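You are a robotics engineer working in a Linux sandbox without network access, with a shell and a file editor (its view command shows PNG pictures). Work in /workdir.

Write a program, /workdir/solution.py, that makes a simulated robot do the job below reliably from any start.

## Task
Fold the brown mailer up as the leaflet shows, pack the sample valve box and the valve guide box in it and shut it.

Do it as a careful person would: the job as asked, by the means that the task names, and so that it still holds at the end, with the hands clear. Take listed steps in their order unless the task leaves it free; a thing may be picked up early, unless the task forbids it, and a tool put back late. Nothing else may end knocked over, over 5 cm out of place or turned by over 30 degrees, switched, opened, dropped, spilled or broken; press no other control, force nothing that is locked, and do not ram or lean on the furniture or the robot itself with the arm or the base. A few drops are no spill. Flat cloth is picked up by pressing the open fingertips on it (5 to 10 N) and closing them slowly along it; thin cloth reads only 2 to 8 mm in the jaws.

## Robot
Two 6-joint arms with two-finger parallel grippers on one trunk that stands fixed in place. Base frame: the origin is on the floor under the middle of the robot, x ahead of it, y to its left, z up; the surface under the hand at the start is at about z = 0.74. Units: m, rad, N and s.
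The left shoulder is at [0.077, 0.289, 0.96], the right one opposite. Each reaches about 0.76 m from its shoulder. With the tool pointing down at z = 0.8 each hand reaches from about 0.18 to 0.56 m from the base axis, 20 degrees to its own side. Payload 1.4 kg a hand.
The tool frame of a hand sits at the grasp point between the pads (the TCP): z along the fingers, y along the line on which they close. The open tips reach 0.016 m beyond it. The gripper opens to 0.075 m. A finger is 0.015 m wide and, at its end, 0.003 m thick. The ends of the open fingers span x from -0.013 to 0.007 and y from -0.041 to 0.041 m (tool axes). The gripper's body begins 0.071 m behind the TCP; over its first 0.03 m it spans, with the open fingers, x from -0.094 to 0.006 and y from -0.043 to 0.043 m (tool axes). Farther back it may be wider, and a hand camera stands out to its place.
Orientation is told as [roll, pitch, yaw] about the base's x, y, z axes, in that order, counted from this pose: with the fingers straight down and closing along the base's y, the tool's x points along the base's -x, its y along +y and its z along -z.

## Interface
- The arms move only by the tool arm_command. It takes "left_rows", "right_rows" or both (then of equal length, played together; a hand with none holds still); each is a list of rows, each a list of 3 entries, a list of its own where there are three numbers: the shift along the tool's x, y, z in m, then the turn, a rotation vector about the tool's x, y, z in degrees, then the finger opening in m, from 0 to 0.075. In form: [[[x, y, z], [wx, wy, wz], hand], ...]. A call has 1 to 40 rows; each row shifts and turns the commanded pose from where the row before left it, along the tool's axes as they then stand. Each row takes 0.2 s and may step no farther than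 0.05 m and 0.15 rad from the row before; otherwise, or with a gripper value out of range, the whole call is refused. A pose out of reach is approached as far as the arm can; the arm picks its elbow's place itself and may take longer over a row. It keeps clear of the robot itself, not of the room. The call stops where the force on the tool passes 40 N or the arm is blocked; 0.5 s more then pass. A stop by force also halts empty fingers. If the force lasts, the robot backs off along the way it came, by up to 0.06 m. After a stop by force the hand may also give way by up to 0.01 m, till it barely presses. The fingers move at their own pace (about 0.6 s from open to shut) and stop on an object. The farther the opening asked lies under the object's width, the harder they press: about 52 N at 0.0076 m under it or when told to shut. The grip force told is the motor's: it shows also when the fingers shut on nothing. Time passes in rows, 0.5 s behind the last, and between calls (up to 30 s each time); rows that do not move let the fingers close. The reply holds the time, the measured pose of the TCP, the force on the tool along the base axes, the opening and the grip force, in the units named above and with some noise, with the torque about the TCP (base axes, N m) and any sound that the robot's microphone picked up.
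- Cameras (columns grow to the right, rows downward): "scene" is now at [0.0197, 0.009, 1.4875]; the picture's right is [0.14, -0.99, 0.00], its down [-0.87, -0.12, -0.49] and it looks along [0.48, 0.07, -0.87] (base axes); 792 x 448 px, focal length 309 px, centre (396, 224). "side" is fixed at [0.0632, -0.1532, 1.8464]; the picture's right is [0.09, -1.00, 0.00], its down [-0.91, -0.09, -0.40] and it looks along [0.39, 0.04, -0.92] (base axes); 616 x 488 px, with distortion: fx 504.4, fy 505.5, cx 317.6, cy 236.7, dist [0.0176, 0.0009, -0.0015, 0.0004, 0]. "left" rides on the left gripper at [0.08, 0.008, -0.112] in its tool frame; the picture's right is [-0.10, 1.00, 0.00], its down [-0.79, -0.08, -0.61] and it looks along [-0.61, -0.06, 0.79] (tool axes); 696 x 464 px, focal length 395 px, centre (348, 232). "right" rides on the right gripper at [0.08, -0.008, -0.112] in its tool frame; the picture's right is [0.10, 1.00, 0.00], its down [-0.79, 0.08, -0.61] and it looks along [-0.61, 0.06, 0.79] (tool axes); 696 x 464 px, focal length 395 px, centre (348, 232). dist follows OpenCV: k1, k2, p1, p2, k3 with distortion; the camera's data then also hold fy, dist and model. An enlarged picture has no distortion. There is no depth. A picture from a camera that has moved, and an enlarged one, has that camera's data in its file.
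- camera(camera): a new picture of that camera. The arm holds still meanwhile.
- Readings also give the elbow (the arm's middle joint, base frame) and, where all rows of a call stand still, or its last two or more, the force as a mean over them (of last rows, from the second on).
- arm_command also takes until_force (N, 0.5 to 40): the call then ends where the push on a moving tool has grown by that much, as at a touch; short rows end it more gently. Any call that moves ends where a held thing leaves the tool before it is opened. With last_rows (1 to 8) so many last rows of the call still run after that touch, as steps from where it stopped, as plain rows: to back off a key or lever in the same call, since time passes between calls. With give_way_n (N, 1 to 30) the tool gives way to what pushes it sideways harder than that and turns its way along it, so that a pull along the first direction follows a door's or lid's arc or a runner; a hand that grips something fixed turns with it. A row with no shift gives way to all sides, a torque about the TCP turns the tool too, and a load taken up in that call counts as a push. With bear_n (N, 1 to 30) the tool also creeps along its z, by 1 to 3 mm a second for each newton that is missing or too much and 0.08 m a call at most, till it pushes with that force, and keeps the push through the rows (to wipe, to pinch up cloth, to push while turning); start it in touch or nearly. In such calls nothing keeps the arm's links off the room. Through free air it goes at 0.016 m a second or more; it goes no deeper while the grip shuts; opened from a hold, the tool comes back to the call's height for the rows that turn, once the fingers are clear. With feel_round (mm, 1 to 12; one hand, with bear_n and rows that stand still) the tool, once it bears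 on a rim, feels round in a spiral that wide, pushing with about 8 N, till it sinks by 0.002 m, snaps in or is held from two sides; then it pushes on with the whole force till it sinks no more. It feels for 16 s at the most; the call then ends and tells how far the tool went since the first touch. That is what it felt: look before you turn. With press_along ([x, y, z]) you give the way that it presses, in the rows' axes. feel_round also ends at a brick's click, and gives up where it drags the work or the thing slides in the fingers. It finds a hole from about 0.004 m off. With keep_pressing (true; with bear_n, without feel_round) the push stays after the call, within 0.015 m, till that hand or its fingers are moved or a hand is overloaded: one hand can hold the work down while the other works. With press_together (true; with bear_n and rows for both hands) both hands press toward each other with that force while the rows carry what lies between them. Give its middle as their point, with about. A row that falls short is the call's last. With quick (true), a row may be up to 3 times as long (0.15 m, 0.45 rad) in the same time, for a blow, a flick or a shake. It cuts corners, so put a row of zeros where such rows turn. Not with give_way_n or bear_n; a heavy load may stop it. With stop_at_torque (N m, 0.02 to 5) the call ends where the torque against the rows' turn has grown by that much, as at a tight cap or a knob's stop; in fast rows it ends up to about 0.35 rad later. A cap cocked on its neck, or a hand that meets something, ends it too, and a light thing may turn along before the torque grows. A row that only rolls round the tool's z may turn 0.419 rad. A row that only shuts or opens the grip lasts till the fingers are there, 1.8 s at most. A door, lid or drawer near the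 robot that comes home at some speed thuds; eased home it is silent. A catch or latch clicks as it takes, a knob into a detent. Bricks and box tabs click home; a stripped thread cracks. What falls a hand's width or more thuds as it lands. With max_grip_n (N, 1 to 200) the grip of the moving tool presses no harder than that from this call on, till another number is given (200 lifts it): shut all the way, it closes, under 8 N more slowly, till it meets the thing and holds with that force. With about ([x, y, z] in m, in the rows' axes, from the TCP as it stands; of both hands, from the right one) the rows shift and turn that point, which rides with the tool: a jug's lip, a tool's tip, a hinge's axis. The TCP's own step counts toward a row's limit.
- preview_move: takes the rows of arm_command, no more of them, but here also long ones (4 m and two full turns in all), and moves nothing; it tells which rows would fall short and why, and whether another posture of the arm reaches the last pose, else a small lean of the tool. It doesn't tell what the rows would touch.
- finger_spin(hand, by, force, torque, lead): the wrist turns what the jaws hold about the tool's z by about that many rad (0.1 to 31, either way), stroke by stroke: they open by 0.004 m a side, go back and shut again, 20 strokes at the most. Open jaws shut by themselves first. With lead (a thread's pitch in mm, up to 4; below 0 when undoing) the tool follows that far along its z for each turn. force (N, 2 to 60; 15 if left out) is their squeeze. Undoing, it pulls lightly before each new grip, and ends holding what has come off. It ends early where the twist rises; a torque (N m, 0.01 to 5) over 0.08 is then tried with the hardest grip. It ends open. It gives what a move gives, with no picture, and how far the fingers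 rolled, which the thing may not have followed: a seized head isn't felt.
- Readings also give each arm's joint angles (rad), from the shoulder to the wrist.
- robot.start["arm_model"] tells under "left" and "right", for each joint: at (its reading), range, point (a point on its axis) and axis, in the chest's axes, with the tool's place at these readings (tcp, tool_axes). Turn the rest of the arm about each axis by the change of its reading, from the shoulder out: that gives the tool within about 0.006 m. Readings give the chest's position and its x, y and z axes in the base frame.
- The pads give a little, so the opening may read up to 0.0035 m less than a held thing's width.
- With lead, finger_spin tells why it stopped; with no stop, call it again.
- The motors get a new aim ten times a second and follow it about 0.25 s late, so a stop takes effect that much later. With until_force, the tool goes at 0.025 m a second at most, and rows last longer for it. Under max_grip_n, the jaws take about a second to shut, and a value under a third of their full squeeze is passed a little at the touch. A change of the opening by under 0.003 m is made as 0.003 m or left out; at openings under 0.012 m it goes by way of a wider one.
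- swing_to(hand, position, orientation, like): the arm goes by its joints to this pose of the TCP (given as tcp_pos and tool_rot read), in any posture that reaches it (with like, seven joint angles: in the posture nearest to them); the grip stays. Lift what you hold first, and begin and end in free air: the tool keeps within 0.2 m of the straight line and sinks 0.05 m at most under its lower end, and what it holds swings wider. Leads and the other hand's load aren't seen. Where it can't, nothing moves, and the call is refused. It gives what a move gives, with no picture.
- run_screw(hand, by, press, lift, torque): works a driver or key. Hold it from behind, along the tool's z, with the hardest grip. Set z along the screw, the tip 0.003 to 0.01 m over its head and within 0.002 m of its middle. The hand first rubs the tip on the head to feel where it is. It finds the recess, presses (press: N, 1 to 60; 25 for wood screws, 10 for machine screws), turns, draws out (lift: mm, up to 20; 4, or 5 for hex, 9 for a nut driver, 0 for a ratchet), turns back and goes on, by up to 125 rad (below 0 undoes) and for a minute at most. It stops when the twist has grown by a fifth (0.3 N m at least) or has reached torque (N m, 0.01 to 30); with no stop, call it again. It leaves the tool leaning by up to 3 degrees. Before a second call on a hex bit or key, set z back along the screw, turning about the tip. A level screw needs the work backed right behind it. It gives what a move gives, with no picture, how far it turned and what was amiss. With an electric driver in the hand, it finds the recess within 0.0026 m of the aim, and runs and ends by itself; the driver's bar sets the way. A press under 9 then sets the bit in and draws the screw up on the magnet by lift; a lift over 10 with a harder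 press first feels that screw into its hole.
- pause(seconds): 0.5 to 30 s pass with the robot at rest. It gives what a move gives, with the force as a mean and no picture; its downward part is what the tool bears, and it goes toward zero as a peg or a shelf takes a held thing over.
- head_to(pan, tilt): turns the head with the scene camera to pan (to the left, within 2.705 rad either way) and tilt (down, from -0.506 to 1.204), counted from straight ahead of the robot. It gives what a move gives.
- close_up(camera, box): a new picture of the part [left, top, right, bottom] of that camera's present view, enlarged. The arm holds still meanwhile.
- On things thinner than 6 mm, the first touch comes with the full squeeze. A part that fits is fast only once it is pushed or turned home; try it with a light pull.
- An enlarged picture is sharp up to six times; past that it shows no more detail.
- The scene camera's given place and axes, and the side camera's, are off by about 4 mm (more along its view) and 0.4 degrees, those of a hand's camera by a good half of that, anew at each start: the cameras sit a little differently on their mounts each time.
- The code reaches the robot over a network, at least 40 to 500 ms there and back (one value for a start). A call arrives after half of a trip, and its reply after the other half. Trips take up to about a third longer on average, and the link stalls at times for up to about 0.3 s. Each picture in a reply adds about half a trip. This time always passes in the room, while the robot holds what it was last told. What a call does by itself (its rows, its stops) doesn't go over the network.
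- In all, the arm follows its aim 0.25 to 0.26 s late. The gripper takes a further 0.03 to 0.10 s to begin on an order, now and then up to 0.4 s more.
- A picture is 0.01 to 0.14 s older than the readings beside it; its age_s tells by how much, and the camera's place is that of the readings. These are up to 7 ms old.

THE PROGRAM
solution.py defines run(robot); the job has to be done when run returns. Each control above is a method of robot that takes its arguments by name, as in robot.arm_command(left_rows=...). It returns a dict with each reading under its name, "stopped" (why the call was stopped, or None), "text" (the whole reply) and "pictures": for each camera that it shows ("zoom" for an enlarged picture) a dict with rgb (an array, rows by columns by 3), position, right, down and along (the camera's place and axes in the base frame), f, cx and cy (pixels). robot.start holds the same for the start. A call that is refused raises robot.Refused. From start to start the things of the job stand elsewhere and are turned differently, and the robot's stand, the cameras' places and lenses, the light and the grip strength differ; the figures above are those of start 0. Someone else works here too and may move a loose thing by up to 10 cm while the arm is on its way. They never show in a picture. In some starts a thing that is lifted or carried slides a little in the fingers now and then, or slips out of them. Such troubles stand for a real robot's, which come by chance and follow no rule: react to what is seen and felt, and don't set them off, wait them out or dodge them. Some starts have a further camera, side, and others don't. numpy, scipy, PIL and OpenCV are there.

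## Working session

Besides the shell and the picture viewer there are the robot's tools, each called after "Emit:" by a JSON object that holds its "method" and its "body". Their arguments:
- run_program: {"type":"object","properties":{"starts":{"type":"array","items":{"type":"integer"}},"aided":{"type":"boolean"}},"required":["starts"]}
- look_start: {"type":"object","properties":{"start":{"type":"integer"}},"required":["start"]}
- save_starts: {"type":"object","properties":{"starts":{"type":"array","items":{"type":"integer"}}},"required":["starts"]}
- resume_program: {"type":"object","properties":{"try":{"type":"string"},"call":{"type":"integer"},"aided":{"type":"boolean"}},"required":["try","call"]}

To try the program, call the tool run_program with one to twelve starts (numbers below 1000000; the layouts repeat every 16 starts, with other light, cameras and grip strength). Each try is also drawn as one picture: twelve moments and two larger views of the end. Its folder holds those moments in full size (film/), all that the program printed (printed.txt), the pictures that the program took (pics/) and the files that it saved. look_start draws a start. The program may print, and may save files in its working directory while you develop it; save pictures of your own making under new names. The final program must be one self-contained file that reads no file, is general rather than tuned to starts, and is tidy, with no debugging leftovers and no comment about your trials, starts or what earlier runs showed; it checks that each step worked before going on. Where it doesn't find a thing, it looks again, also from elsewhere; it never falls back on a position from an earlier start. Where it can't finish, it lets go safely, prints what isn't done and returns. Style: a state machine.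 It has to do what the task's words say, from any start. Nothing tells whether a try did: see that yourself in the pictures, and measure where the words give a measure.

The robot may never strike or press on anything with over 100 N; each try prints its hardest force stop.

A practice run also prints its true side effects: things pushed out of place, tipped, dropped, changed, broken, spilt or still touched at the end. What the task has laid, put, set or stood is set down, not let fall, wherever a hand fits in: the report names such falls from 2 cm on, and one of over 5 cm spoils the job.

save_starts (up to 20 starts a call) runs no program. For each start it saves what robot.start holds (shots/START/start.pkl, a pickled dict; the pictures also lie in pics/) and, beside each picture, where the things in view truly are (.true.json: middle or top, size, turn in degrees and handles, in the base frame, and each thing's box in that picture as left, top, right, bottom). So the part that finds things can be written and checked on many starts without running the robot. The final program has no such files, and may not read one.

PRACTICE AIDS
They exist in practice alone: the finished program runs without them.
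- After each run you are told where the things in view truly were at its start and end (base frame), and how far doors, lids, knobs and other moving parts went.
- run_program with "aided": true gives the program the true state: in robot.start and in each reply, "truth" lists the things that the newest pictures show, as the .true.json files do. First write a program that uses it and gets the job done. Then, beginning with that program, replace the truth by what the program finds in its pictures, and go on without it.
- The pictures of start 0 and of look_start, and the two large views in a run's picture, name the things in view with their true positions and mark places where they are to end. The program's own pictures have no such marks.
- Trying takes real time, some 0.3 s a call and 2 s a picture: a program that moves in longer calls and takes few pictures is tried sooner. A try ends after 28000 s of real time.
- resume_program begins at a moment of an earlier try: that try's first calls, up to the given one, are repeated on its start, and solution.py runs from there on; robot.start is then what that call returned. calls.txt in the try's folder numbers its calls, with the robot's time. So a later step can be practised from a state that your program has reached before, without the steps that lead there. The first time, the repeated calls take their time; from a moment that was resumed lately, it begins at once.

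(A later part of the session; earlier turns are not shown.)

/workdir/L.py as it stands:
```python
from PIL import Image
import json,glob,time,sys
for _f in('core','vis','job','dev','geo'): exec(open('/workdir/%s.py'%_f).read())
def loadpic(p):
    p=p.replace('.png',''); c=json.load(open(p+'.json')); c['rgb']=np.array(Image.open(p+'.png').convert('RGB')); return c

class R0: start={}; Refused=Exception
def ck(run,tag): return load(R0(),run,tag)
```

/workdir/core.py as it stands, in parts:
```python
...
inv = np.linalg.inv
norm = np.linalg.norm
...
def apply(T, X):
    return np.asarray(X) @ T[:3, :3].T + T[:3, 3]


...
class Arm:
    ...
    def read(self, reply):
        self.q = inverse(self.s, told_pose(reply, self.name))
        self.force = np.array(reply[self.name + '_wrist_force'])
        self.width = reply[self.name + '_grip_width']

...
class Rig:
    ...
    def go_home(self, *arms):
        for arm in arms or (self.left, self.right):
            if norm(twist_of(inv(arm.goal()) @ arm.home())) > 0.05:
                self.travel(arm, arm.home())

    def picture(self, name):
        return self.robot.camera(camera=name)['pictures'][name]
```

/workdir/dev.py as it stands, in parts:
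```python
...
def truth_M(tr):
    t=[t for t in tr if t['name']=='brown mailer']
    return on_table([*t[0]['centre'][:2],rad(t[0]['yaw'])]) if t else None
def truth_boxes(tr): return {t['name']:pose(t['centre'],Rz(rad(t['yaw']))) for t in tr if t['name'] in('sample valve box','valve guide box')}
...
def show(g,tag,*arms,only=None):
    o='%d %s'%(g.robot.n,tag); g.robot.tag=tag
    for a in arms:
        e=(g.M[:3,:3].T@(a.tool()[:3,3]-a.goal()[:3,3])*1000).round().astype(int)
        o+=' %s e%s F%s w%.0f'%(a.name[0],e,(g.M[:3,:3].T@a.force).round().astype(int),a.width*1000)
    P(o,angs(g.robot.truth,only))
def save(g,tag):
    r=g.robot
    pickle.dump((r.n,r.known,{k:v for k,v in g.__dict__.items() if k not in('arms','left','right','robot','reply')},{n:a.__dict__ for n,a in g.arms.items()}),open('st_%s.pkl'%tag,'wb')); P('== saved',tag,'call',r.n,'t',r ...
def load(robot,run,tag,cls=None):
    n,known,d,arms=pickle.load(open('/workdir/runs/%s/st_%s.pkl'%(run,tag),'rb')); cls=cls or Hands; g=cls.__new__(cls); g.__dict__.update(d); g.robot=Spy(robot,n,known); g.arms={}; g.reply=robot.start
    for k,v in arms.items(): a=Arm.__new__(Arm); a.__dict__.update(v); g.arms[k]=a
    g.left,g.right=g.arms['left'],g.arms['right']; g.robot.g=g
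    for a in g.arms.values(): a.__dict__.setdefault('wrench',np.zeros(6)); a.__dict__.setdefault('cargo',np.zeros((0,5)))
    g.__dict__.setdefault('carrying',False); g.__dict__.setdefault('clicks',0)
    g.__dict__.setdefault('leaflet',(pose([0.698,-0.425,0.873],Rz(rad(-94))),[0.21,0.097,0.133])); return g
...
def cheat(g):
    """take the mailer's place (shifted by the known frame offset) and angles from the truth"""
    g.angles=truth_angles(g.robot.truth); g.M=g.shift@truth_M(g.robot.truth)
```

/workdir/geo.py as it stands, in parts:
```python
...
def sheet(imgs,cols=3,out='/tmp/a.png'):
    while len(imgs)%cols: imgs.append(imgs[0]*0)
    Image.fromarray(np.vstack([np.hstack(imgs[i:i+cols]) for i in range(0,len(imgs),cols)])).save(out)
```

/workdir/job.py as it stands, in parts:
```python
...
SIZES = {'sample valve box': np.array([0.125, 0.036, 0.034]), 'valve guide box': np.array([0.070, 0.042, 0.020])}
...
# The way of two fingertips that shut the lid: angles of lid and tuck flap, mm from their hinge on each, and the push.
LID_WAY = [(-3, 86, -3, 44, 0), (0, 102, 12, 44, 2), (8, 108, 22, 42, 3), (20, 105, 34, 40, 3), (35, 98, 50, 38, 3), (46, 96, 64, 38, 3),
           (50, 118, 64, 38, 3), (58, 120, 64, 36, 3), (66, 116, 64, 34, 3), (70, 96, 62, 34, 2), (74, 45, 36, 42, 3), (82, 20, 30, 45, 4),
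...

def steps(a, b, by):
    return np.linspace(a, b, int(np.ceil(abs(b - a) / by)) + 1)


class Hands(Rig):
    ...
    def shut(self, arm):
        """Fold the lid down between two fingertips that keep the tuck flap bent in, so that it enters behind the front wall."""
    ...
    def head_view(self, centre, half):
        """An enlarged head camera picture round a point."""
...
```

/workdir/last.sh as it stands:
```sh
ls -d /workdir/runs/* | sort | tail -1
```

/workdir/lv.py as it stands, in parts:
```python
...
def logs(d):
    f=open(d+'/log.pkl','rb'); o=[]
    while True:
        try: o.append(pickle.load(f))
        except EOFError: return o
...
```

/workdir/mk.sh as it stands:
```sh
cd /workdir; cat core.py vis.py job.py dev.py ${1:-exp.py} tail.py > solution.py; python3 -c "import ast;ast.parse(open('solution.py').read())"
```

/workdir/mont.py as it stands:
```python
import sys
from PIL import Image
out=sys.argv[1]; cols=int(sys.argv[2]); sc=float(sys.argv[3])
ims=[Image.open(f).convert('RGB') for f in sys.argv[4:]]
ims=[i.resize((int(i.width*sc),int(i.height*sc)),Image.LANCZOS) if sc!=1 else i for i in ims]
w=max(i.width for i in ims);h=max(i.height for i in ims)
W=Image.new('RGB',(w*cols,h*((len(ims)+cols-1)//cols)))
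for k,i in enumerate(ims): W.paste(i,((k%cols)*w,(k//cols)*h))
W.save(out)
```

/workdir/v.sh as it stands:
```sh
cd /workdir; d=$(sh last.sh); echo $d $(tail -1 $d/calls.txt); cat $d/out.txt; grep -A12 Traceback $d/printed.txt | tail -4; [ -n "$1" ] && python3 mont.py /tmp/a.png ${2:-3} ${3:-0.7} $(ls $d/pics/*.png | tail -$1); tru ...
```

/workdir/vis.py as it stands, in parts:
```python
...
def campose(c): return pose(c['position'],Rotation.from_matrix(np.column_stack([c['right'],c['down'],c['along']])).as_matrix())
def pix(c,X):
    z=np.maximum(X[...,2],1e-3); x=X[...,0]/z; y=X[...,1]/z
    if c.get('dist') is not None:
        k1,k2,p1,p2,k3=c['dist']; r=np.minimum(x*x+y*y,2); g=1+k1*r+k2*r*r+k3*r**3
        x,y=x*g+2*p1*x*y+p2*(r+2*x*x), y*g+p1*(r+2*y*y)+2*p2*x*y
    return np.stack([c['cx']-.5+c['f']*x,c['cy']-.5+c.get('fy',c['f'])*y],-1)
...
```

```bash
cd /workdir; sh v.sh 2 2 0.7
```

```text
/workdir/runs/051_start13 441 1150.7 s close_up
364 peak r e[1 2 0] F[-1 -1  3] w0 l e[ 2 -1 -1] F[ 0  1 -2] w2 T=125 M(372 -1 1)-88/0
381 peak r e[ 1 -1 -3] F[ 0 -1  0] w0 l e[ 2 -2 -2] F[-2  1  1] w2 T=75 rW=163 M(371 -2 0)-88/0
388 U B=90 F=89 T=75 rW=98 M(371 -2 0)-88/0
== saved U call 388 t 1033.1
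411 peak l e[ 0  1 -1] F[-1 -2  1] w0 r e[ 2 -5 -3] F[ 0  1 11] w3 L=-3 T=74 lW=160 rW=98 M(368 -2 0)-87/0
419 V B=89 F=90 T=74 lW=96 rW=98 M(368 -2 0)-87/0
== saved V call 419 t 1105.9
425 lid0 l e[ 1 -2 -2] F[ 0 -1  2] w45 L=3 T=103 lW=96 rW=98 M(368 -2 0)-87/0
426 lid8 l e[-1 -2 -6] F[1 1 2] w42 L=8 T=115 lW=96 rW=98 M(368 -2 0)-87/0
427 lid20 l e[-1  5 -1] F[0 0 2] w46 L=12 T=115 lW=96 rW=98 M(367 -2 0)-87/0
428 lid35 l e[ 1 13  3] F[-1  2  6] w61 L=12 T=116 lW=96 rW=98 M(365 -2 0)-87/0
429 lid46 l e[ 1 12  1] F[0 2 4] w74 L=5 T=91 lW=96 rW=98 M(357 -2 0)-85/0
430 lid50 l e[ 2 10  7] F[0 1 6] w60 T=88 lW=96 rW=98 M(349 -4 0)-85/0
431 lid58 l e[ 2  9 11] F[ 0  0 10] w58 L=6 T=88 lW=96 rW=98 M(349 -4 0)-85/0
432 lid66 l e[ 3 11 16] F[-1 -1 12] w61 L=11 T=90 lW=96 rW=98 M(349 -4 0)-85/0
433 lid70 l e[ 4 14 18] F[-1  0  8] w70 L=12 T=91 lW=96 rW=98 M(349 -4 0)-85/0
434 lid74 l e[ 6 20 12] F[1 3 5] w74 L=15 T=87 lW=96 rW=98 M(334 -6 0)-86/0
435 lid82 l e[ 8 27 18] F[-2  0 11] w74 L=13 T=86 lW=96 rW=98 M(334 -6 0)-86/0
436 lid90 l e[ 5 27 24] F[-4 -2 23] w73 L=15 T=87 lW=96 rW=98 M(334 -6 1)-86/0
440 Z B=91 F=90 L=6 T=75 lW=78 rW=98 M(330 19 0)-99/0
== saved Z call 440 t 1150.2
```

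```bash
cd /workdir; python3 - <<'E'
s=open('job.py').read()
a=s.index("LID_WAY = "); b=s.index("def steps(")
s=s[:a]+'''LID_WAY = [(-3, 86, -3, 44, 0), (0, 104, 13, 44, 2), (4, 116, 22, 42, 4), (18, 117, 28, 40, 4), (32, 117, 32, 38, 4), (44, 116, 38, 38, 3.5),
           (52, 118, 50, 37, 3), (59, 120, 54, 35, 3), (66, 116, 54, 33, 3), (70, 96, 54, 34, 2), (74, 45, 36, 42, 3), (82, 20, 30, 45, 4),
           (90, 8, 28, 45, 9)]


'''+s[b:]
open('job.py','w').write(s)
E
cat > exp.py <<'E'
def run(robot):
    g=load(robot,'051_start13','V'); L,R=g.left,g.right; g.boxes={}
    def look(tag):
        g.go_home(); g.picture('scene'); cheat(g); show(g,tag,only=['L','T','lW','rW','B','F']); save(g,tag)
    g.shut(L); look('Z')
    g.head_view(apply(g.M,[0,0,0.06]),0.2)
E
sh mk.sh; python3 fake.py 13 5 | tail -2
```

```text
1118 shut  l.tip/L=-4 l.tip/T=-4 l.finger/L=-2 l.finger/T=-9 l.body/T=-13 l.tip/F=3
dry run ok
```

Emit:
{"method": "resume_program", "body": {"try": "runs/051_start13", "call": 419, "aided": true}}

```text
start 13: the program ran to its end; ended at 1148 s after 20 calls; force stops 0; side effects: none; picture: runs/052_start13/film.png
truly, at the start (base frame, m): brown mailer middle [0.356, -0.043, 0.741], turned -91.0 degrees; sample valve box middle [0.353, 0.221, 0.757], turned -167.0 degrees; brown mailer inside top [0.36, -0.043, 0.743], turned -91.0 degrees; valve guide box middle [0.416, -0.375, 0.75], turned 103.0 degrees; brown mailer left front ear middle [0.27, 0.073, 0.741], turned to -0.0 degrees (shut 90.0, open 0.0); brown mailer left outer wall middle [0.357, 0.082, 0.741], turned to -0.0 degrees (shut 90.0, open 0.0); brown mailer left wall top middle [0.357, 0.117, 0.741], turned to 0.0 degrees (shut 90.0, open 0.0); brown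 mailer left inner wall middle [0.358, 0.151, 0.741], turned to 0.0 degrees (shut 90.0, open 0.0); brown mailer right front ear middle [0.268, -0.157, 0.741], turned to -0.0 degrees (shut 90.0, open 0.0); brown mailer right outer wall middle [0.354, -0.168, 0.741], turned to -0.0 degrees (shut 90.0, open 0.0); brown mailer right wall top middle [0.354, -0.203, 0.741], turned to 0.0 degrees (shut 90.0, open 0.0); brown mailer front wall middle [0.268, -0.042, 0.741], turned to 0.0 degrees (shut 90.0, open 0.0); brown mailer right inner wall middle [0.354, -0.237, 0.741], turned to 0.0 degrees (shut 90.0, open 0.0); brown mailer left back ear middle [0.444, 0.071, 0.741], turned to 0.0 degrees (shut 90.0, open 0.0); brown mailer right back ear middle [0.441, -0.159, 0.741], turned to 0.0 degrees (shut 90.0, open 0.0); brown mailer back wall middle [0.444, -0.044, 0.741], turned to -0.0 degrees (shut 90.0, open 0.0)
truly, at the end (base frame, m): brown mailer middle [0.355, -0.001, 0.741], turned -81.0 degrees; sample valve box middle [0.335, -0.01, 0.76], turned 100.0 degrees; brown mailer inside top [0.359, 0.0, 0.743], turned -81.0 degrees; valve guide box middle [0.379, -0.027, 0.753], turned -81.0 degrees
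truly, parts that move: brown mailer left front ear turns from 90 (shut) to 0 (open) degrees: -0 at the start, -0 to -0 on the way, -0 at the end; brown mailer left outer wall turns from 90 (shut) to 0 (open) degrees: -0 at the start, -0 to 89.6 on the way, 89.6 at the end; brown mailer left wall top turns from 90 (shut) to 0 (open) degrees: 0 at the start, 0 to 89.5 on the way, 89.4 at the end; brown mailer left inner wall turns from 90 (shut) to 0 (open) degrees: 0 at the start, 0 to 90 on the way, 90 at the end; brown mailer right front ear turns from 90 (shut) to 0 (open) degrees: -0 at the start, -0 to -0 on the way, -0 at the end; brown mailer right outer wall turns from 90 (shut) to 0 (open) degrees: -0 at the start, -0 to 89.6 on the way, 89.6 at the end; brown mailer right wall top turns from 90 (shut) to 0 (open) degrees: 0 at the start, 0 to 88.9 on the way, 88.8 at the end; brown mailer front wall turns from 90 (shut) to 0 (open) degrees: 0 at the start, 0 to 90.9 on the way, 89.2 at the end
```

```bash
cd /workdir; sh v.sh 1 1 0.7
```

```text
/workdir/runs/052_start13 439 1148.2 s close_up
423 lid0 l e[ 1 -2 -2] F[2 2 3] w45 L=4 T=105 lW=96 rW=98 M(368 -2 0)-87/0
424 lid4 l e[-1 -8 -5] F[2 1 5] w40 L=10 T=116 lW=96 rW=98 M(368 -2 0)-87/0
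425 lid18 l e[ 0 -2  1] F[1 2 6] w40 L=15 T=116 lW=96 rW=98 M(368 -2 0)-87/0
426 lid32 l e[-1 -2  1] F[1 1 4] w39 L=29 T=116 lW=96 rW=98 M(368 -2 0)-87/0
427 lid44 l e[-1 -3  0] F[2 1 4] w43 L=42 T=116 lW=96 rW=98 M(368 -2 0)-87/0
428 lid52 l e[ 0 -2  1] F[1 0 4] w40 L=56 T=116 lW=96 rW=98 M(374 -2 0)-88/0
429 lid59 l e[-1 -5 -4] F[1 0 4] w49 L=66 T=105 lW=96 rW=98 M(374 -2 0)-88/0
430 lid66 l e[ 0 -4 -4] F[2 1 2] w52 L=72 T=103 lW=96 rW=98 M(374 -2 0)-88/0
431 lid70 l e[-1  1 -1] F[1 2 0] w63 L=71 T=103 lW=96 rW=98 M(374 -2 0)-88/0
432 lid74 l e[-2  2 -3] F[0 2 1] w73 L=70 T=103 lW=96 rW=98 M(358 -2 0)-82/0
433 lid82 l e[ 0  6 -3] F[0 1 3] w73 L=79 T=99 lW=96 rW=98 M(357 -2 0)-81/0
434 lid90 l e[-4  2 -4] F[-1  0 14] w73 L=91 T=88 lW=96 rW=98 M(355 -1 0)-81/0
438 Z B=91 F=89 L=91 T=88 lW=96 rW=98 M(355 -1 0)-81/0
== saved Z call 438 t 1147.7
```

View /workdir/runs/052_start13/film.png

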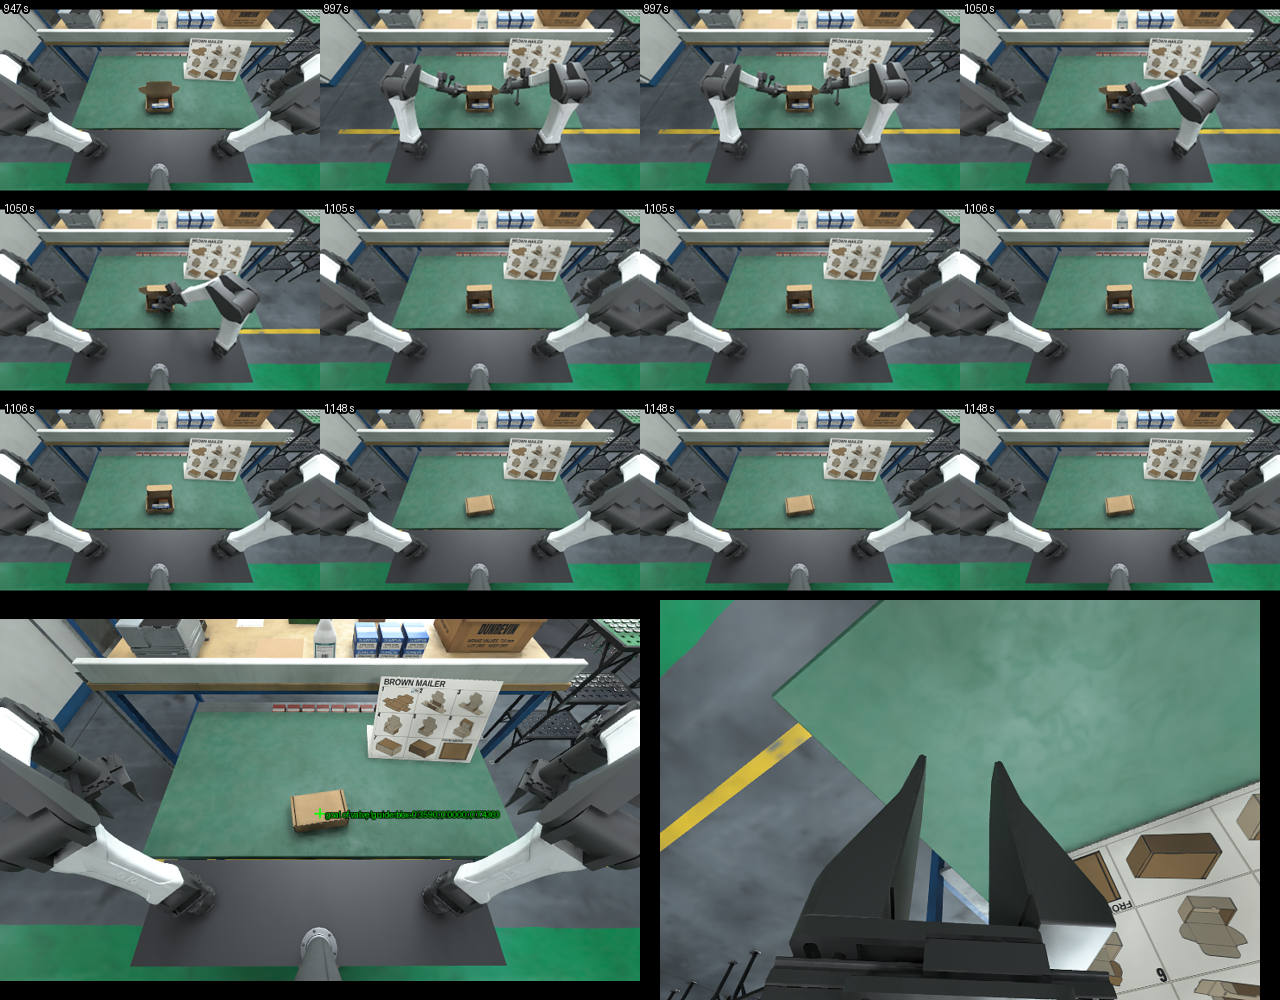

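```bash
cd /workdir
cat runs/037_start2/out.txt | cut -c1-220; cat > /tmp/t.py <<'E'
import sys; sys.argv=['x']; __name__='x'
exec(open('/workdir/lv.py').read())
for st in (2,6,10):
    last={}
    for e in logs('runs/037_start%d'%st):
        for t in e['truth']:
            if t['name'] in('valve guide box','sample valve box'):
                c=np.array(t['centre'])
                if t['name'] not in last or norm(c-last[t['name']])>0.004: print(st,e['n'],t['name'],c,t['yaw'],{k[0]:(v[0][:3,3].round(3),round(v[1],3)) for k,v in e['hands'].items()})
                last[t['name']]=c
E
python3 /tmp/t.py
```

```text
M [ 0.385  0.063 -1.099] [ 0.381  0.063 -1.1  ]
cal (4, np.float64(5.892377467597506))
cal (4, np.float64(6.052553390917392))
55 parked M(381 63 0)-63/0
== saved P call 55 t 140.3
bel [0.35 0.02 0.  ]
seen [ 0.34   0.016 -0.056]
68 drag M(336 15 1)-3/0
cal (8, np.float64(8.198472952703241))
cal (8, np.float64(9.021197835416581))
== saved A call 119 t 286.2
128 Fcrease F=6 M(336 16 1)-3/0
139 Tcrease F=6 T=13 M(337 17 1)-3/0
== saved C call 139 t 331.2
144 pin l e[-3  1 -1] F[ 1 -2 18] w70 F=6 T=13 M(337 16 0)-3/0
151 F l e[-3  5 -1] F[ 0  2 22] w70 r e[ 1 -1  0] F[ 2 -1  0] w0 F=84 T=13 M(337 21 0)-2/0
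155 Fdone F=84 T=13 M(337 20 1)-2/0
== saved F call 155 t 384.1
  ~ 161 stopped in row 7 (right hand) the arm was blocked (hand on something outside); the commanded pose is
EXC Stuck a move was cut short: stopped in row 7 (right hand): the arm was blocked (hand on something outside); the commanded pose is now the measured one [('run', 1058), ('pin', 631), ('press', 624), ('move', 356)]
2 1 sample valve box [0.395 0.394 0.757] 124.0 {'l': (array([0.27 , 0.5  , 0.979]), 0.075), 'r': (array([ 0.263, -0.077,  0.992]), 0.075)}
2 1 valve guide box [ 0.493 -0.234  0.75 ] 101.0 {'l': (array([0.27 , 0.5  , 0.979]), 0.075), 'r': (array([ 0.263, -0.077,  0.992]), 0.075)}
2 38 sample valve box [0.393 0.393 0.838] 123.0 {'l': (array([0.396, 0.394, 0.842]), 0.035), 'r': (array([ 0.269, -0.499,  0.982]), 0.075)}
2 39 sample valve box [0.522 0.438 0.823] 157.0 {'l': (array([0.526, 0.44 , 0.827]), 0.035), 'r': (array([ 0.269, -0.499,  0.982]), 0.075)}
2 40 sample valve box [0.523 0.439 0.757] 157.0 {'l': (array([0.527, 0.441, 0.76 ]), 0.035), 'r': (array([ 0.269, -0.499,  0.982]), 0.075)}
2 46 valve guide box [ 0.47  -0.241  0.75 ] 101.0 {'l': (array([0.267, 0.498, 0.979]), 0.075), 'r': (array([ 0.496, -0.228,  0.775]), 0.075)}
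2 50 valve guide box [ 0.486 -0.244  0.75 ] 101.0 {'l': (array([0.267, 0.498, 0.979]), 0.075), 'r': (array([ 0.497, -0.233,  0.774]), 0.0)}
6 1 sample valve box [0.578 0.282 0.757] -176.0 {'l': (array([0.27, 0.5 , 0.98]), 0.075), 'r': (array([ 0.285, -0.428,  0.948]), 0.075)}
6 1 valve guide box [ 0.533 -0.206  0.75 ] 33.0 {'l': (array([0.27, 0.5 , 0.98]), 0.075), 'r': (array([ 0.285, -0.428,  0.948]), 0.075)}
6 31 sample valve box [0.56  0.282 0.829] -175.0 {'l': (array([0.547, 0.284, 0.835]), 0.035), 'r': (array([ 0.27 , -0.501,  0.982]), 0.075)}
6 32 sample valve box [0.54  0.442 0.823] -179.0 {'l': (array([0.526, 0.443, 0.828]), 0.035), 'r': (array([ 0.27 , -0.501,  0.982]), 0.075)}
6 33 sample valve box [0.541 0.442 0.757] -179.0 {'l': (array([0.527, 0.444, 0.763]), 0.035), 'r': (array([ 0.27 , -0.501,  0.982]), 0.075)}
6 40 valve guide box [ 0.498 -0.227  0.81 ] 33.0 {'l': (array([0.268, 0.5  , 0.979]), 0.075), 'r': (array([ 0.48 , -0.228,  0.819]), 0.042)}
6 41 valve guide box [ 0.396 -0.47   0.815] -1.0 {'l': (array([0.268, 0.5  , 0.979]), 0.075), 'r': (array([ 0.378, -0.467,  0.823]), 0.042)}
6 42 valve guide box [ 0.398 -0.472  0.75 ] 0.0 {'l': (array([0.268, 0.5  , 0.979]), 0.075), 'r': (array([ 0.381, -0.469,  0.759]), 0.042)}
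10 1 sample valve box [0.432 0.115 0.757] 147.0 {'l': (array([0.313, 0.347, 0.947]), 0.075), 'r': (array([ 0.27 , -0.501,  0.979]), 0.075)}
10 1 valve guide box [ 0.346 -0.527  0.75 ] 93.0 {'l': (array([0.313, 0.347, 0.947]), 0.075), 'r': (array([ 0.27 , -0.501,  0.979]), 0.075)}
10 40 sample valve box [0.433 0.113 0.834] 147.0 {'l': (array([0.425, 0.12 , 0.841]), 0.035), 'r': (array([ 0.27 , -0.501,  0.981]), 0.075)}
10 41 sample valve box [0.531 0.436 0.825] 91.0 {'l': (array([0.527, 0.443, 0.832]), 0.035), 'r': (array([ 0.27 , -0.501,  0.981]), 0.075)}
10 42 sample valve box [0.532 0.436 0.757] 90.0 {'l': (array([0.528, 0.444, 0.764]), 0.035), 'r': (array([ 0.269, -0.501,  0.981]), 0.075)}
10 49 valve guide box [ 0.344 -0.528  0.829] 92.0 {'l': (array([0.266, 0.5  , 0.979]), 0.075), 'r': (array([ 0.34 , -0.522,  0.839]), 0.042)}
10 50 valve guide box [ 0.392 -0.477  0.818] 180.0 {'l': (array([0.266, 0.5  , 0.979]), 0.075), 'r': (array([ 0.387, -0.473,  0.828]), 0.042)}
10 51 valve guide box [ 0.393 -0.478  0.75 ] 180.0 {'l': (array([0.266, 0.5  , 0.979]), 0.075), 'r': (array([ 0.388, -0.474,  0.759]), 0.042)}
```

```bash
cd /workdir; cat runs/037_start10/out.txt | cut -c1-250; grep -n "blocked" -r runs/037_start10/printed.txt runs/037_start10/calls.txt | head; python3 lv.py runs/037_start10 134 146 | cut -c1-200;  python3 lv.py runs/037_start10 173 180 | cut -c1-200
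```

```text
M [ 0.288 -0.162 -1.414] [ 0.293 -0.166 -1.414]
cal (4, np.float64(4.583683710224289))
cal (4, np.float64(4.522521918785357))
53 parked M(293 -166 0)-81/0
== saved P call 53 t 147.9
bel [ 0.345  0.005 -0.118]
seen [ 0.391  0.06  -0.764]
66 drag M(397 56 1)-44/0
bel [0.35 0.02 0.  ]
seen [ 0.356  0.012 -0.011]
81 drag M(362 9 1)-1/0
cal (8, np.float64(8.680576731982063))
cal (8, np.float64(6.862847586989153))
== saved A call 133 t 379.4
145 Fcrease M(362 6 1)-1/0
157 Tcrease T=17 M(363 7 1)0/0
== saved C call 157 t 436.0
160 pin l e[-2  0  0] F[-1  0 20] w70 T=17 M(363 7 0)0/0
168 F l e[-3  1 -1] F[ 0  0 20] w70 r e[-4  0 -2] F[-1 -1 -1] w0 T=17 M(363 9 0)1/0
172 Fdone T=17 M(363 9 0)1/0
== saved F call 172 t 498.8
  ~ 179 stopped in row 7 (right hand) the arm was blocked (hand on something outside); the commanded pose is
EXC Stuck a move was cut short: stopped in row 7 (right hand): the arm was blocked (hand on something outside); the commanded pose is now the measured one [('run', 1058), ('pin', 631), ('press', 624), ('move', 356)]
134 l[-33 -90  41] e[ 2 -2  1] F[-4  4  0] w74 M(362 9 1)-1/0
135 l[-33 -90   9] e[ 2 -2  1] F[0 0 1] w74 M(362 9 1)-1/0
136 l[-36 -85   6] e[-1  3 -2] F[ 2 -2  0] w74 M(362 9 1)-1/0
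137 l[-35 -87   5] e[ 0  0 -3] F[ 3 -4  0] w74 M(362 9 1)-1/0
138 l[-37 -87   4] e[-2  1 -3] F[ 0  0 -1] w74 M(362 9 1)-1/0
139 l[-34 -92  -1] e[ 1 -3 -2] F[-1  7 21] w74 M(362 9 1)-1/0
140 l[-33 -90  -2] e[ 2 -5 -2] F[ 1 -2 20] w64 M(362 6 1)-1/0
141 l[-36 -77  18] e[-1  0 -6] F[ 0 -3 19] w62 M(362 6 1)-1/0
142 l[-34 -82  23] e[ 1 -2 -3] F[ 0 -1 19] w74 M(362 6 1)-1/0
143 l[-37 -67  68] e[-1  0 -4] F[ 1  0 -2] w75 M(362 6 1)-1/0
144 M(362 6 1)-1/0
146 l[  1 256  40] e[ 1 -2 -1] F[0 1 0] w70 M(362 6 1)-1/0
173 r[156 -63 179] e[-34 -63  86] F[1 0 0] w30 T=17 M(363 9 0)1/0
174 r[187   1  93] e[-1  1  0] F[-4 -1  0] w30 T=17 M(363 9 0)1/0
175 r[187   1  11] e[-1  1  1] F[-1  0  1] w30 T=17 M(363 9 0)1/0
176 r[186   0   8] e[-2  0 -2] F[1 1 0] w30 T=17 M(363 9 0)1/0
177 r[186   0   7] e[-2  0 -3] F[-2  0  0] w30 T=17 M(363 9 0)1/0
178 r[186   0   8] e[-2  0 -2] F[-2 -1  0] w30 T=17 M(363 9 0)1/0
179 r[189   6   9] e[1 6 5] F[ 0 -1  0] w30 T=17 M(363 10 1)1/0
```

```bash
cd /workdir; cat > /tmp/t.py <<'E'
exec(open('/workdir/L.py').read())
ims=[]
for n in range(16):
    c=loadpic('shots/%d/pics/000_scene'%n); t=json.load(open('shots/%d/pics/000_scene.true.json'%n)); t=t if isinstance(t,list) else t['things']
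    row=[]
    for name in SIZES:
        b=[x for x in t if x['name']==name]
        if not b: row.append(np.zeros((150,150,3),np.uint8)); continue
        u,v=pix(c,apply(inv(campose(c)),b[0]['centre'])).astype(int)
        im=np.pad(c['rgb'],((40,40),(40,40),(0,0)))[v+10:v+70,u+10:u+70]
        row.append(cv2.resize(im,(150,150),interpolation=cv2.INTER_CUBIC))
    ims.append(np.hstack(row))
sheet(ims,4,'/tmp/b.png')
E
python3 /tmp/t.py; python3 mont.py /tmp/a.png 3 0.55 $(ls runs/048_start13/pics/*zoom*.png | tail -3) $(ls runs/052_start13/pics/*zoom*.png | tail -1) $(ls runs/037_start10/pics/*zoom*.png | tail -2); cat $(ls runs/052_start13/pics/*zoom*.json | tail -1)
```

```text
{"position": [0.019, 0.0, 1.4864], "right": [-0.0001, -1.0, 0.0], "down": [-0.882, 0.0001, -0.4713], "along": [0.4713, -0.0001, -0.882], "f": 1068.2, "cx": 403.8, "cy": 190.9, "age_s": 0.045}
```

View /tmp/b.png

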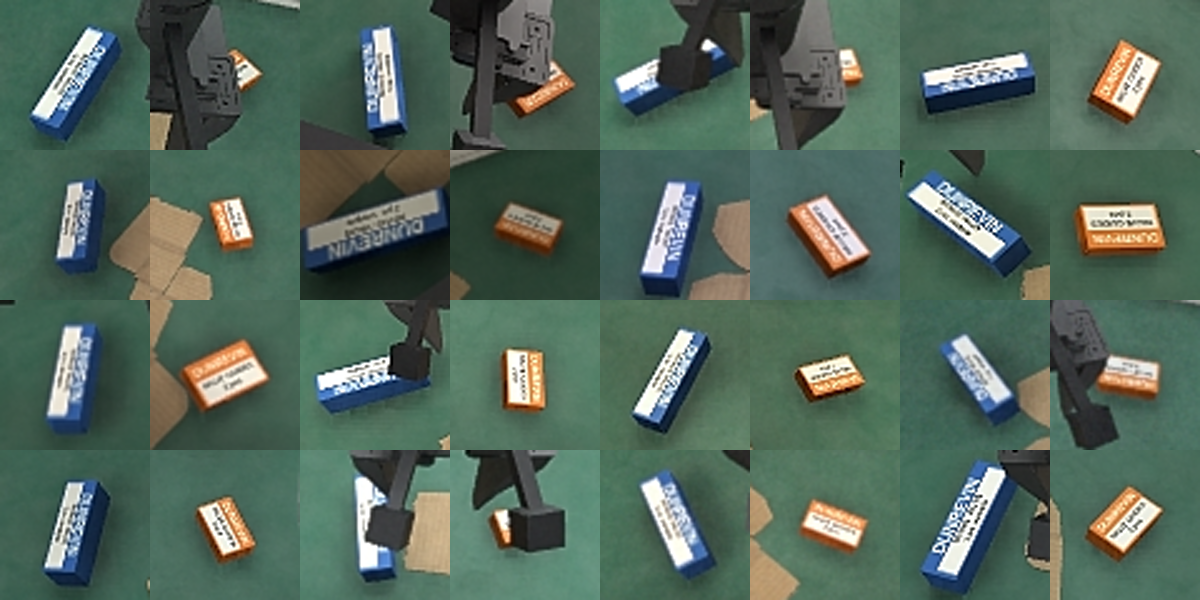

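View /tmp/a.png

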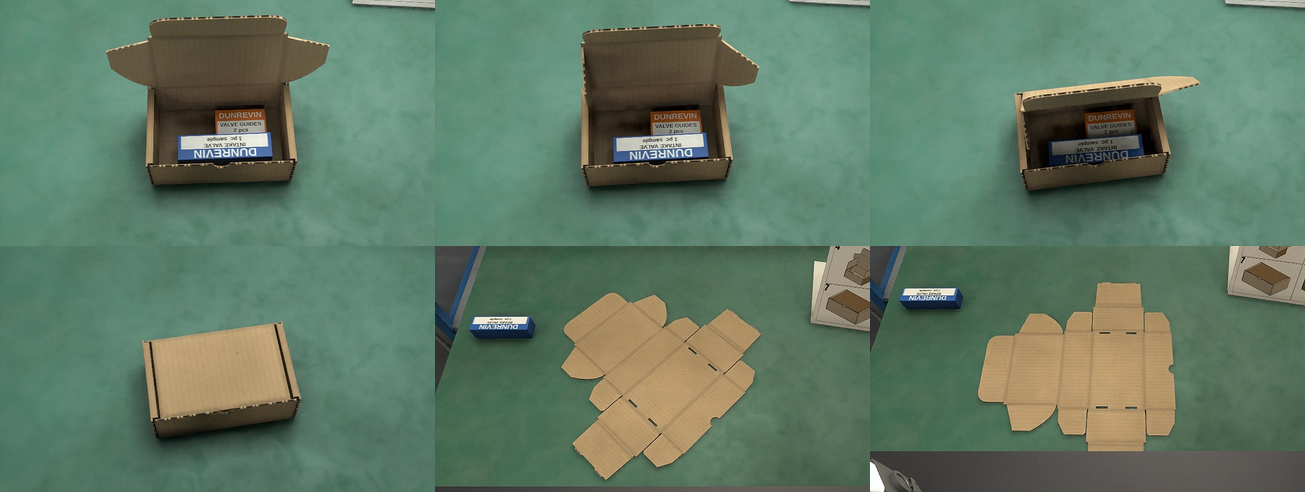

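Emit:
{"method": "save_starts", "body": {"starts": [116,117,118,119,120,121,122,123,124,125,126,127,128,129,130,131,132,133,134,135]}}

```text
shots/116: start.pkl, pics/000_scene.true.json, pics/000_right.true.json, pics/000_left.true.json, pics/000_side.true.json
shots/117: start.pkl, pics/000_scene.true.json, pics/000_right.true.json, pics/000_left.true.json, pics/000_side.true.json
shots/118: start.pkl, pics/000_scene.true.json, pics/000_right.true.json, pics/000_left.true.json, pics/000_side.true.json
shots/119: start.pkl, pics/000_scene.true.json, pics/000_right.true.json, pics/000_left.true.json, pics/000_side.true.json
shots/120: start.pkl, pics/000_scene.true.json, pics/000_right.true.json, pics/000_left.true.json, pics/000_side.true.json
shots/121: start.pkl, pics/000_scene.true.json, pics/000_right.true.json, pics/000_left.true.json, pics/000_side.true.json
shots/122: start.pkl, pics/000_scene.true.json, pics/000_right.true.json, pics/000_left.true.json, pics/000_side.true.json
shots/123: start.pkl, pics/000_scene.true.json, pics/000_right.true.json, pics/000_left.true.json, pics/000_side.true.json
shots/124: start.pkl, pics/000_scene.true.json, pics/000_right.true.json, pics/000_left.true.json, pics/000_side.true.json
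shots/125: start.pkl, pics/000_scene.true.json, pics/000_right.true.json, pics/000_left.true.json, pics/000_side.true.json
shots/126: start.pkl, pics/000_scene.true.json, pics/000_right.true.json, pics/000_left.true.json, pics/000_side.true.json
shots/127: start.pkl, pics/000_scene.true.json, pics/000_right.true.json, pics/000_left.true.json, pics/000_side.true.json
shots/128: start.pkl, pics/000_scene.true.json, pics/000_right.true.json, pics/000_left.true.json, pics/000_side.true.json
shots/129: start.pkl, pics/000_scene.true.json, pics/000_right.true.json, pics/000_left.true.json, pics/000_side.true.json
shots/130: start.pkl, pics/000_scene.true.json, pics/000_right.true.json, pics/000_left.true.json, pics/000_side.true.json
shots/131: start.pkl, pics/000_scene.true.json, pics/000_right.true.json, pics/000_left.true.json, pics/000_side.true.json
shots/132: start.pkl, pics/000_scene.true.json, pics/000_right.true.json, pics/000_left.true.json, pics/000_side.true.json
shots/133: start.pkl, pics/000_scene.true.json, pics/000_right.true.json, pics/000_left.true.json, pics/000_side.true.json
shots/134: start.pkl, pics/000_scene.true.json, pics/000_right.true.json, pics/000_left.true.json, pics/000_side.true.json
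shots/135: start.pkl, pics/000_scene.true.json, pics/000_right.true.json, pics/000_left.true.json, pics/000_side.true.json
```

```bash
cd /workdir; cat > /tmp/t.py <<'E'
exec(open('/workdir/L.py').read())
for d in sorted(glob.glob('shots/*'),key=lambda s:int(s[6:])):
    c=loadpic(d+'/pics/000_scene'); t=json.load(open(d+'/pics/000_scene.true.json')); t=t if isinstance(t,list) else t['things']
    f=c['rgb'].astype(float); Ci=inv(campose(c))
    def med(X,sel=None):
        uv=pix(c,apply(Ci,X)).round().astype(int); ok=(uv[:,0]>=0)&(uv[:,0]<f.shape[1])&(uv[:,1]>=0)&(uv[:,1]<f.shape[0]); p=f[uv[ok,1],uv[ok,0]]
        p=p[sel(p)] if sel else p
        if len(p)<3: return '      -        '
        m=np.median(p,0); return '%3d %5.2f %5.2f'%(m[1],np.log((m[0]+2)/(m[1]+2)),np.log((m[2]+2)/(m[1]+2)))
    r=np.random.default_rng(0); tab=np.c_[r.uniform(.3,.75,900),r.uniform(-.3,.45,900),np.full(900,.74)]
    M=truth_M(t); o=[med(tab,lambda p:p[:,1]>1.1*p[:,0])]
    o.append(med(apply(M,np.c_[r.uniform(-.08,.08,300),r.uniform(-.1,.27,300),np.full(300,.003)]),lambda p:p[:,0]>1.03*p[:,1]) if M is not None else '-')
    B=truth_boxes(t)
    for n in SIZES:
        X=apply(B[n],r.uniform(-.45,.45,(300,3))*SIZES[n]*[1,1,0]+[0,0,SIZES[n][2]/2]) if n in B else tab[:0]
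        k=2 if 'sample' in n else 0
        o.append(med(X,lambda p:p[:,k]>1.3*p[:,1]))
    X=apply(B['sample valve box'],r.uniform(-.4,.4,(300,3))*SIZES['sample valve box']*[1,1,0]+[0,0,.017]) if 'sample valve box' in B else tab[:0]
    o.append(med(X,lambda p:p[:,0]>=np.percentile(p[:,0],80) if len(p) else p[:,0]>0))
    print('%4s'%d[6:],' | '.join(o),c['rgb'].shape[:2],int(c['f']))
E
python3 /tmp/t.py
```

```text
   0  99 -0.44 -0.17 | 140  0.11 -0.29 |  90 -0.57  0.37 | 117  0.42 -0.59 | 255  0.00  0.00 (448, 792) 309
   1  95 -0.33 -0.18 | 120  0.21 -0.29 |  93 -0.48  0.37 |  18  0.71 -0.77 | 253 -0.02 -0.04 (448, 792) 276
   2 126 -0.33 -0.19 | 166  0.17 -0.29 |  96 -0.43  0.33 | 165  0.35 -0.42 | 255  0.00  0.00 (448, 792) 287
   3 110 -0.31 -0.18 | 144  0.20 -0.29 |  78 -0.25  0.42 | 147  0.44 -0.45 | 255  0.00  0.00 (448, 792) 330
   4 102 -0.42 -0.18 | 126  0.18 -0.27 |  75 -0.37  0.39 | 140  0.44 -0.47 | 225  0.00 -0.02 (448, 792) 268
   5  63 -0.44 -0.26 |  82  0.18 -0.35 |  52 -0.41  0.42 | 102  0.36 -0.38 | 154  0.02 -0.08 (448, 792) 304
   6 101 -0.33 -0.06 | 134  0.16 -0.19 | 100 -0.23  0.47 | 135  0.37 -0.25 | 237  0.00  0.05 (448, 792) 363
   7  97 -0.39 -0.23 | 135  0.16 -0.34 |  83 -0.56  0.41 | 126  0.45 -0.67 | 255  0.00  0.00 (448, 792) 344
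   8  94 -0.37 -0.18 | 119  0.19 -0.27 |  94 -0.56  0.49 | 146  0.41 -0.35 | 238  0.02 -0.05 (448, 792) 306
   9 122 -0.38 -0.20 | 163  0.17 -0.29 |  87 -0.36  0.47 | 155  0.33 -0.48 | 255  0.00  0.00 (448, 792) 270
  10 110 -0.32 -0.24 | 147  0.18 -0.36 |  96 -0.33  0.28 | 140  0.39 -0.53 | 255  0.00 -0.01 (448, 792) 267
  11 105 -0.42 -0.15 | 140  0.13 -0.25 | 108 -0.53  0.44 | 150  0.34 -0.31 | 230 -0.02 -0.01 (448, 792) 293
  12 101 -0.40 -0.16 | 133  0.14 -0.26 |  86 -0.48  0.40 | 140  0.38 -0.44 | 244 -0.03  0.00 (448, 792) 290
  13 136 -0.38 -0.16 | 177  0.13 -0.25 | 135 -0.43  0.38 |  35  0.52 -0.78 | 255  0.00  0.00 (448, 792) 274
  14 112 -0.35 -0.21 | 144  0.19 -0.32 | 112 -0.46  0.38 | 162  0.33 -0.33 | 255  0.00 -0.04 (448, 792) 270
  15 107 -0.41 -0.17 | 143  0.14 -0.28 |  62 -0.47  0.41 | 134  0.39 -0.51 | 255  0.00  0.00 (448, 792) 341
 116 125 -0.41 -0.19 | 159  0.14 -0.29 | 124 -0.38  0.32 | 164  0.33 -0.41 | 255  0.00 -0.02 (448, 792) 315
 117 132 -0.31 -0.20 | 172  0.20 -0.29 | 119 -0.33  0.34 | 163  0.30 -0.48 | 255  0.00 -0.01 (448, 792) 353
 118 110 -0.35 -0.19 | 149  0.14 -0.31 | 108 -0.42  0.39 | 149  0.36 -0.42 | 252 -0.02 -0.04 (448, 792) 291
 119  91 -0.37 -0.18 | 122  0.16 -0.29 |  88 -0.54  0.45 | 133  0.38 -0.38 | 212  0.00 -0.04 (448, 792) 317
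 120  81 -0.41 -0.18 |  99  0.18 -0.27 | 102 -0.29  0.26 | 122  0.40 -0.44 | 218  0.00 -0.03 (448, 792) 310
 121  81 -0.39 -0.16 | 109  0.17 -0.27 |  55 -0.43  0.48 | 116  0.43 -0.51 | 221 -0.00 -0.03 (448, 792) 290
 122 106 -0.34 -0.19 | 149  0.16 -0.31 | 118 -0.37  0.39 | 153  0.37 -0.38 | 255  0.00 -0.01 (448, 792) 313
 123 109 -0.39 -0.20 | 144  0.17 -0.31 |  83 -0.44  0.32 | 146  0.37 -0.52 | 242  0.00 -0.04 (448, 792) 283
 124  95 -0.36 -0.18 | 127  0.18 -0.30 |  47 -0.58  0.50 | 132  0.38 -0.46 | 231  0.00 -0.04 (448, 792) 296
 125 107 -0.35 -0.18 | 141  0.18 -0.27 | 115 -0.41  0.40 | 146  0.38 -0.36 | 235  0.01 -0.03 (448, 792) 279
 126 107 -0.37 -0.18 | 140  0.17 -0.28 |  74 -0.42  0.41 | 130  0.39 -0.53 | 255  0.00  0.00 (448, 792) 343
 127 118 -0.39 -0.15 | 163  0.11 -0.24 | 118 -0.34  0.42 | 151  0.29 -0.37 | 244 -0.05  0.03 (448, 792) 335
 128 114 -0.34 -0.19 | 152  0.18 -0.30 |  87 -0.35  0.35 | 155  0.37 -0.49 | 255  0.00  0.00 (448, 792) 324
 129 137 -0.38 -0.13 | 178  0.16 -0.22 | 121 -0.48  0.39 | 189  0.27 -0.34 | 255  0.00 -0.00 (448, 792) 291
 130 107 -0.31 -0.18 | 139  0.19 -0.30 |  86 -0.42  0.46 | 152  0.39 -0.32 | 237  0.01 -0.05 (448, 792) 333
 131  90 -0.30 -0.20 | 114  0.23 -0.32 |  83 -0.31  0.36 | 124  0.48 -0.47 | 204  0.06 -0.05 (448, 792) 290
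 132 110 -0.36 -0.21 | 153  0.14 -0.32 | 119 -0.30  0.31 | 137  0.40 -0.48 | 250 -0.01 -0.07 (448, 792) 342
 133 116 -0.34 -0.26 | 153  0.18 -0.36 |  98 -0.33  0.40 |  29  0.35 -0.66 | 241 -0.03 -0.04 (448, 792) 289
 134 108 -0.32 -0.15 | 144  0.18 -0.27 |  92 -0.35  0.32 | 129  0.43 -0.44 | 255  0.00 -0.02 (448, 792) 365
 135 134 -0.33 -0.22 | 172  0.20 -0.31 | 102 -0.32  0.35 | 163  0.30 -0.48 | 255  0.00  0.00 (448, 792) 267
```

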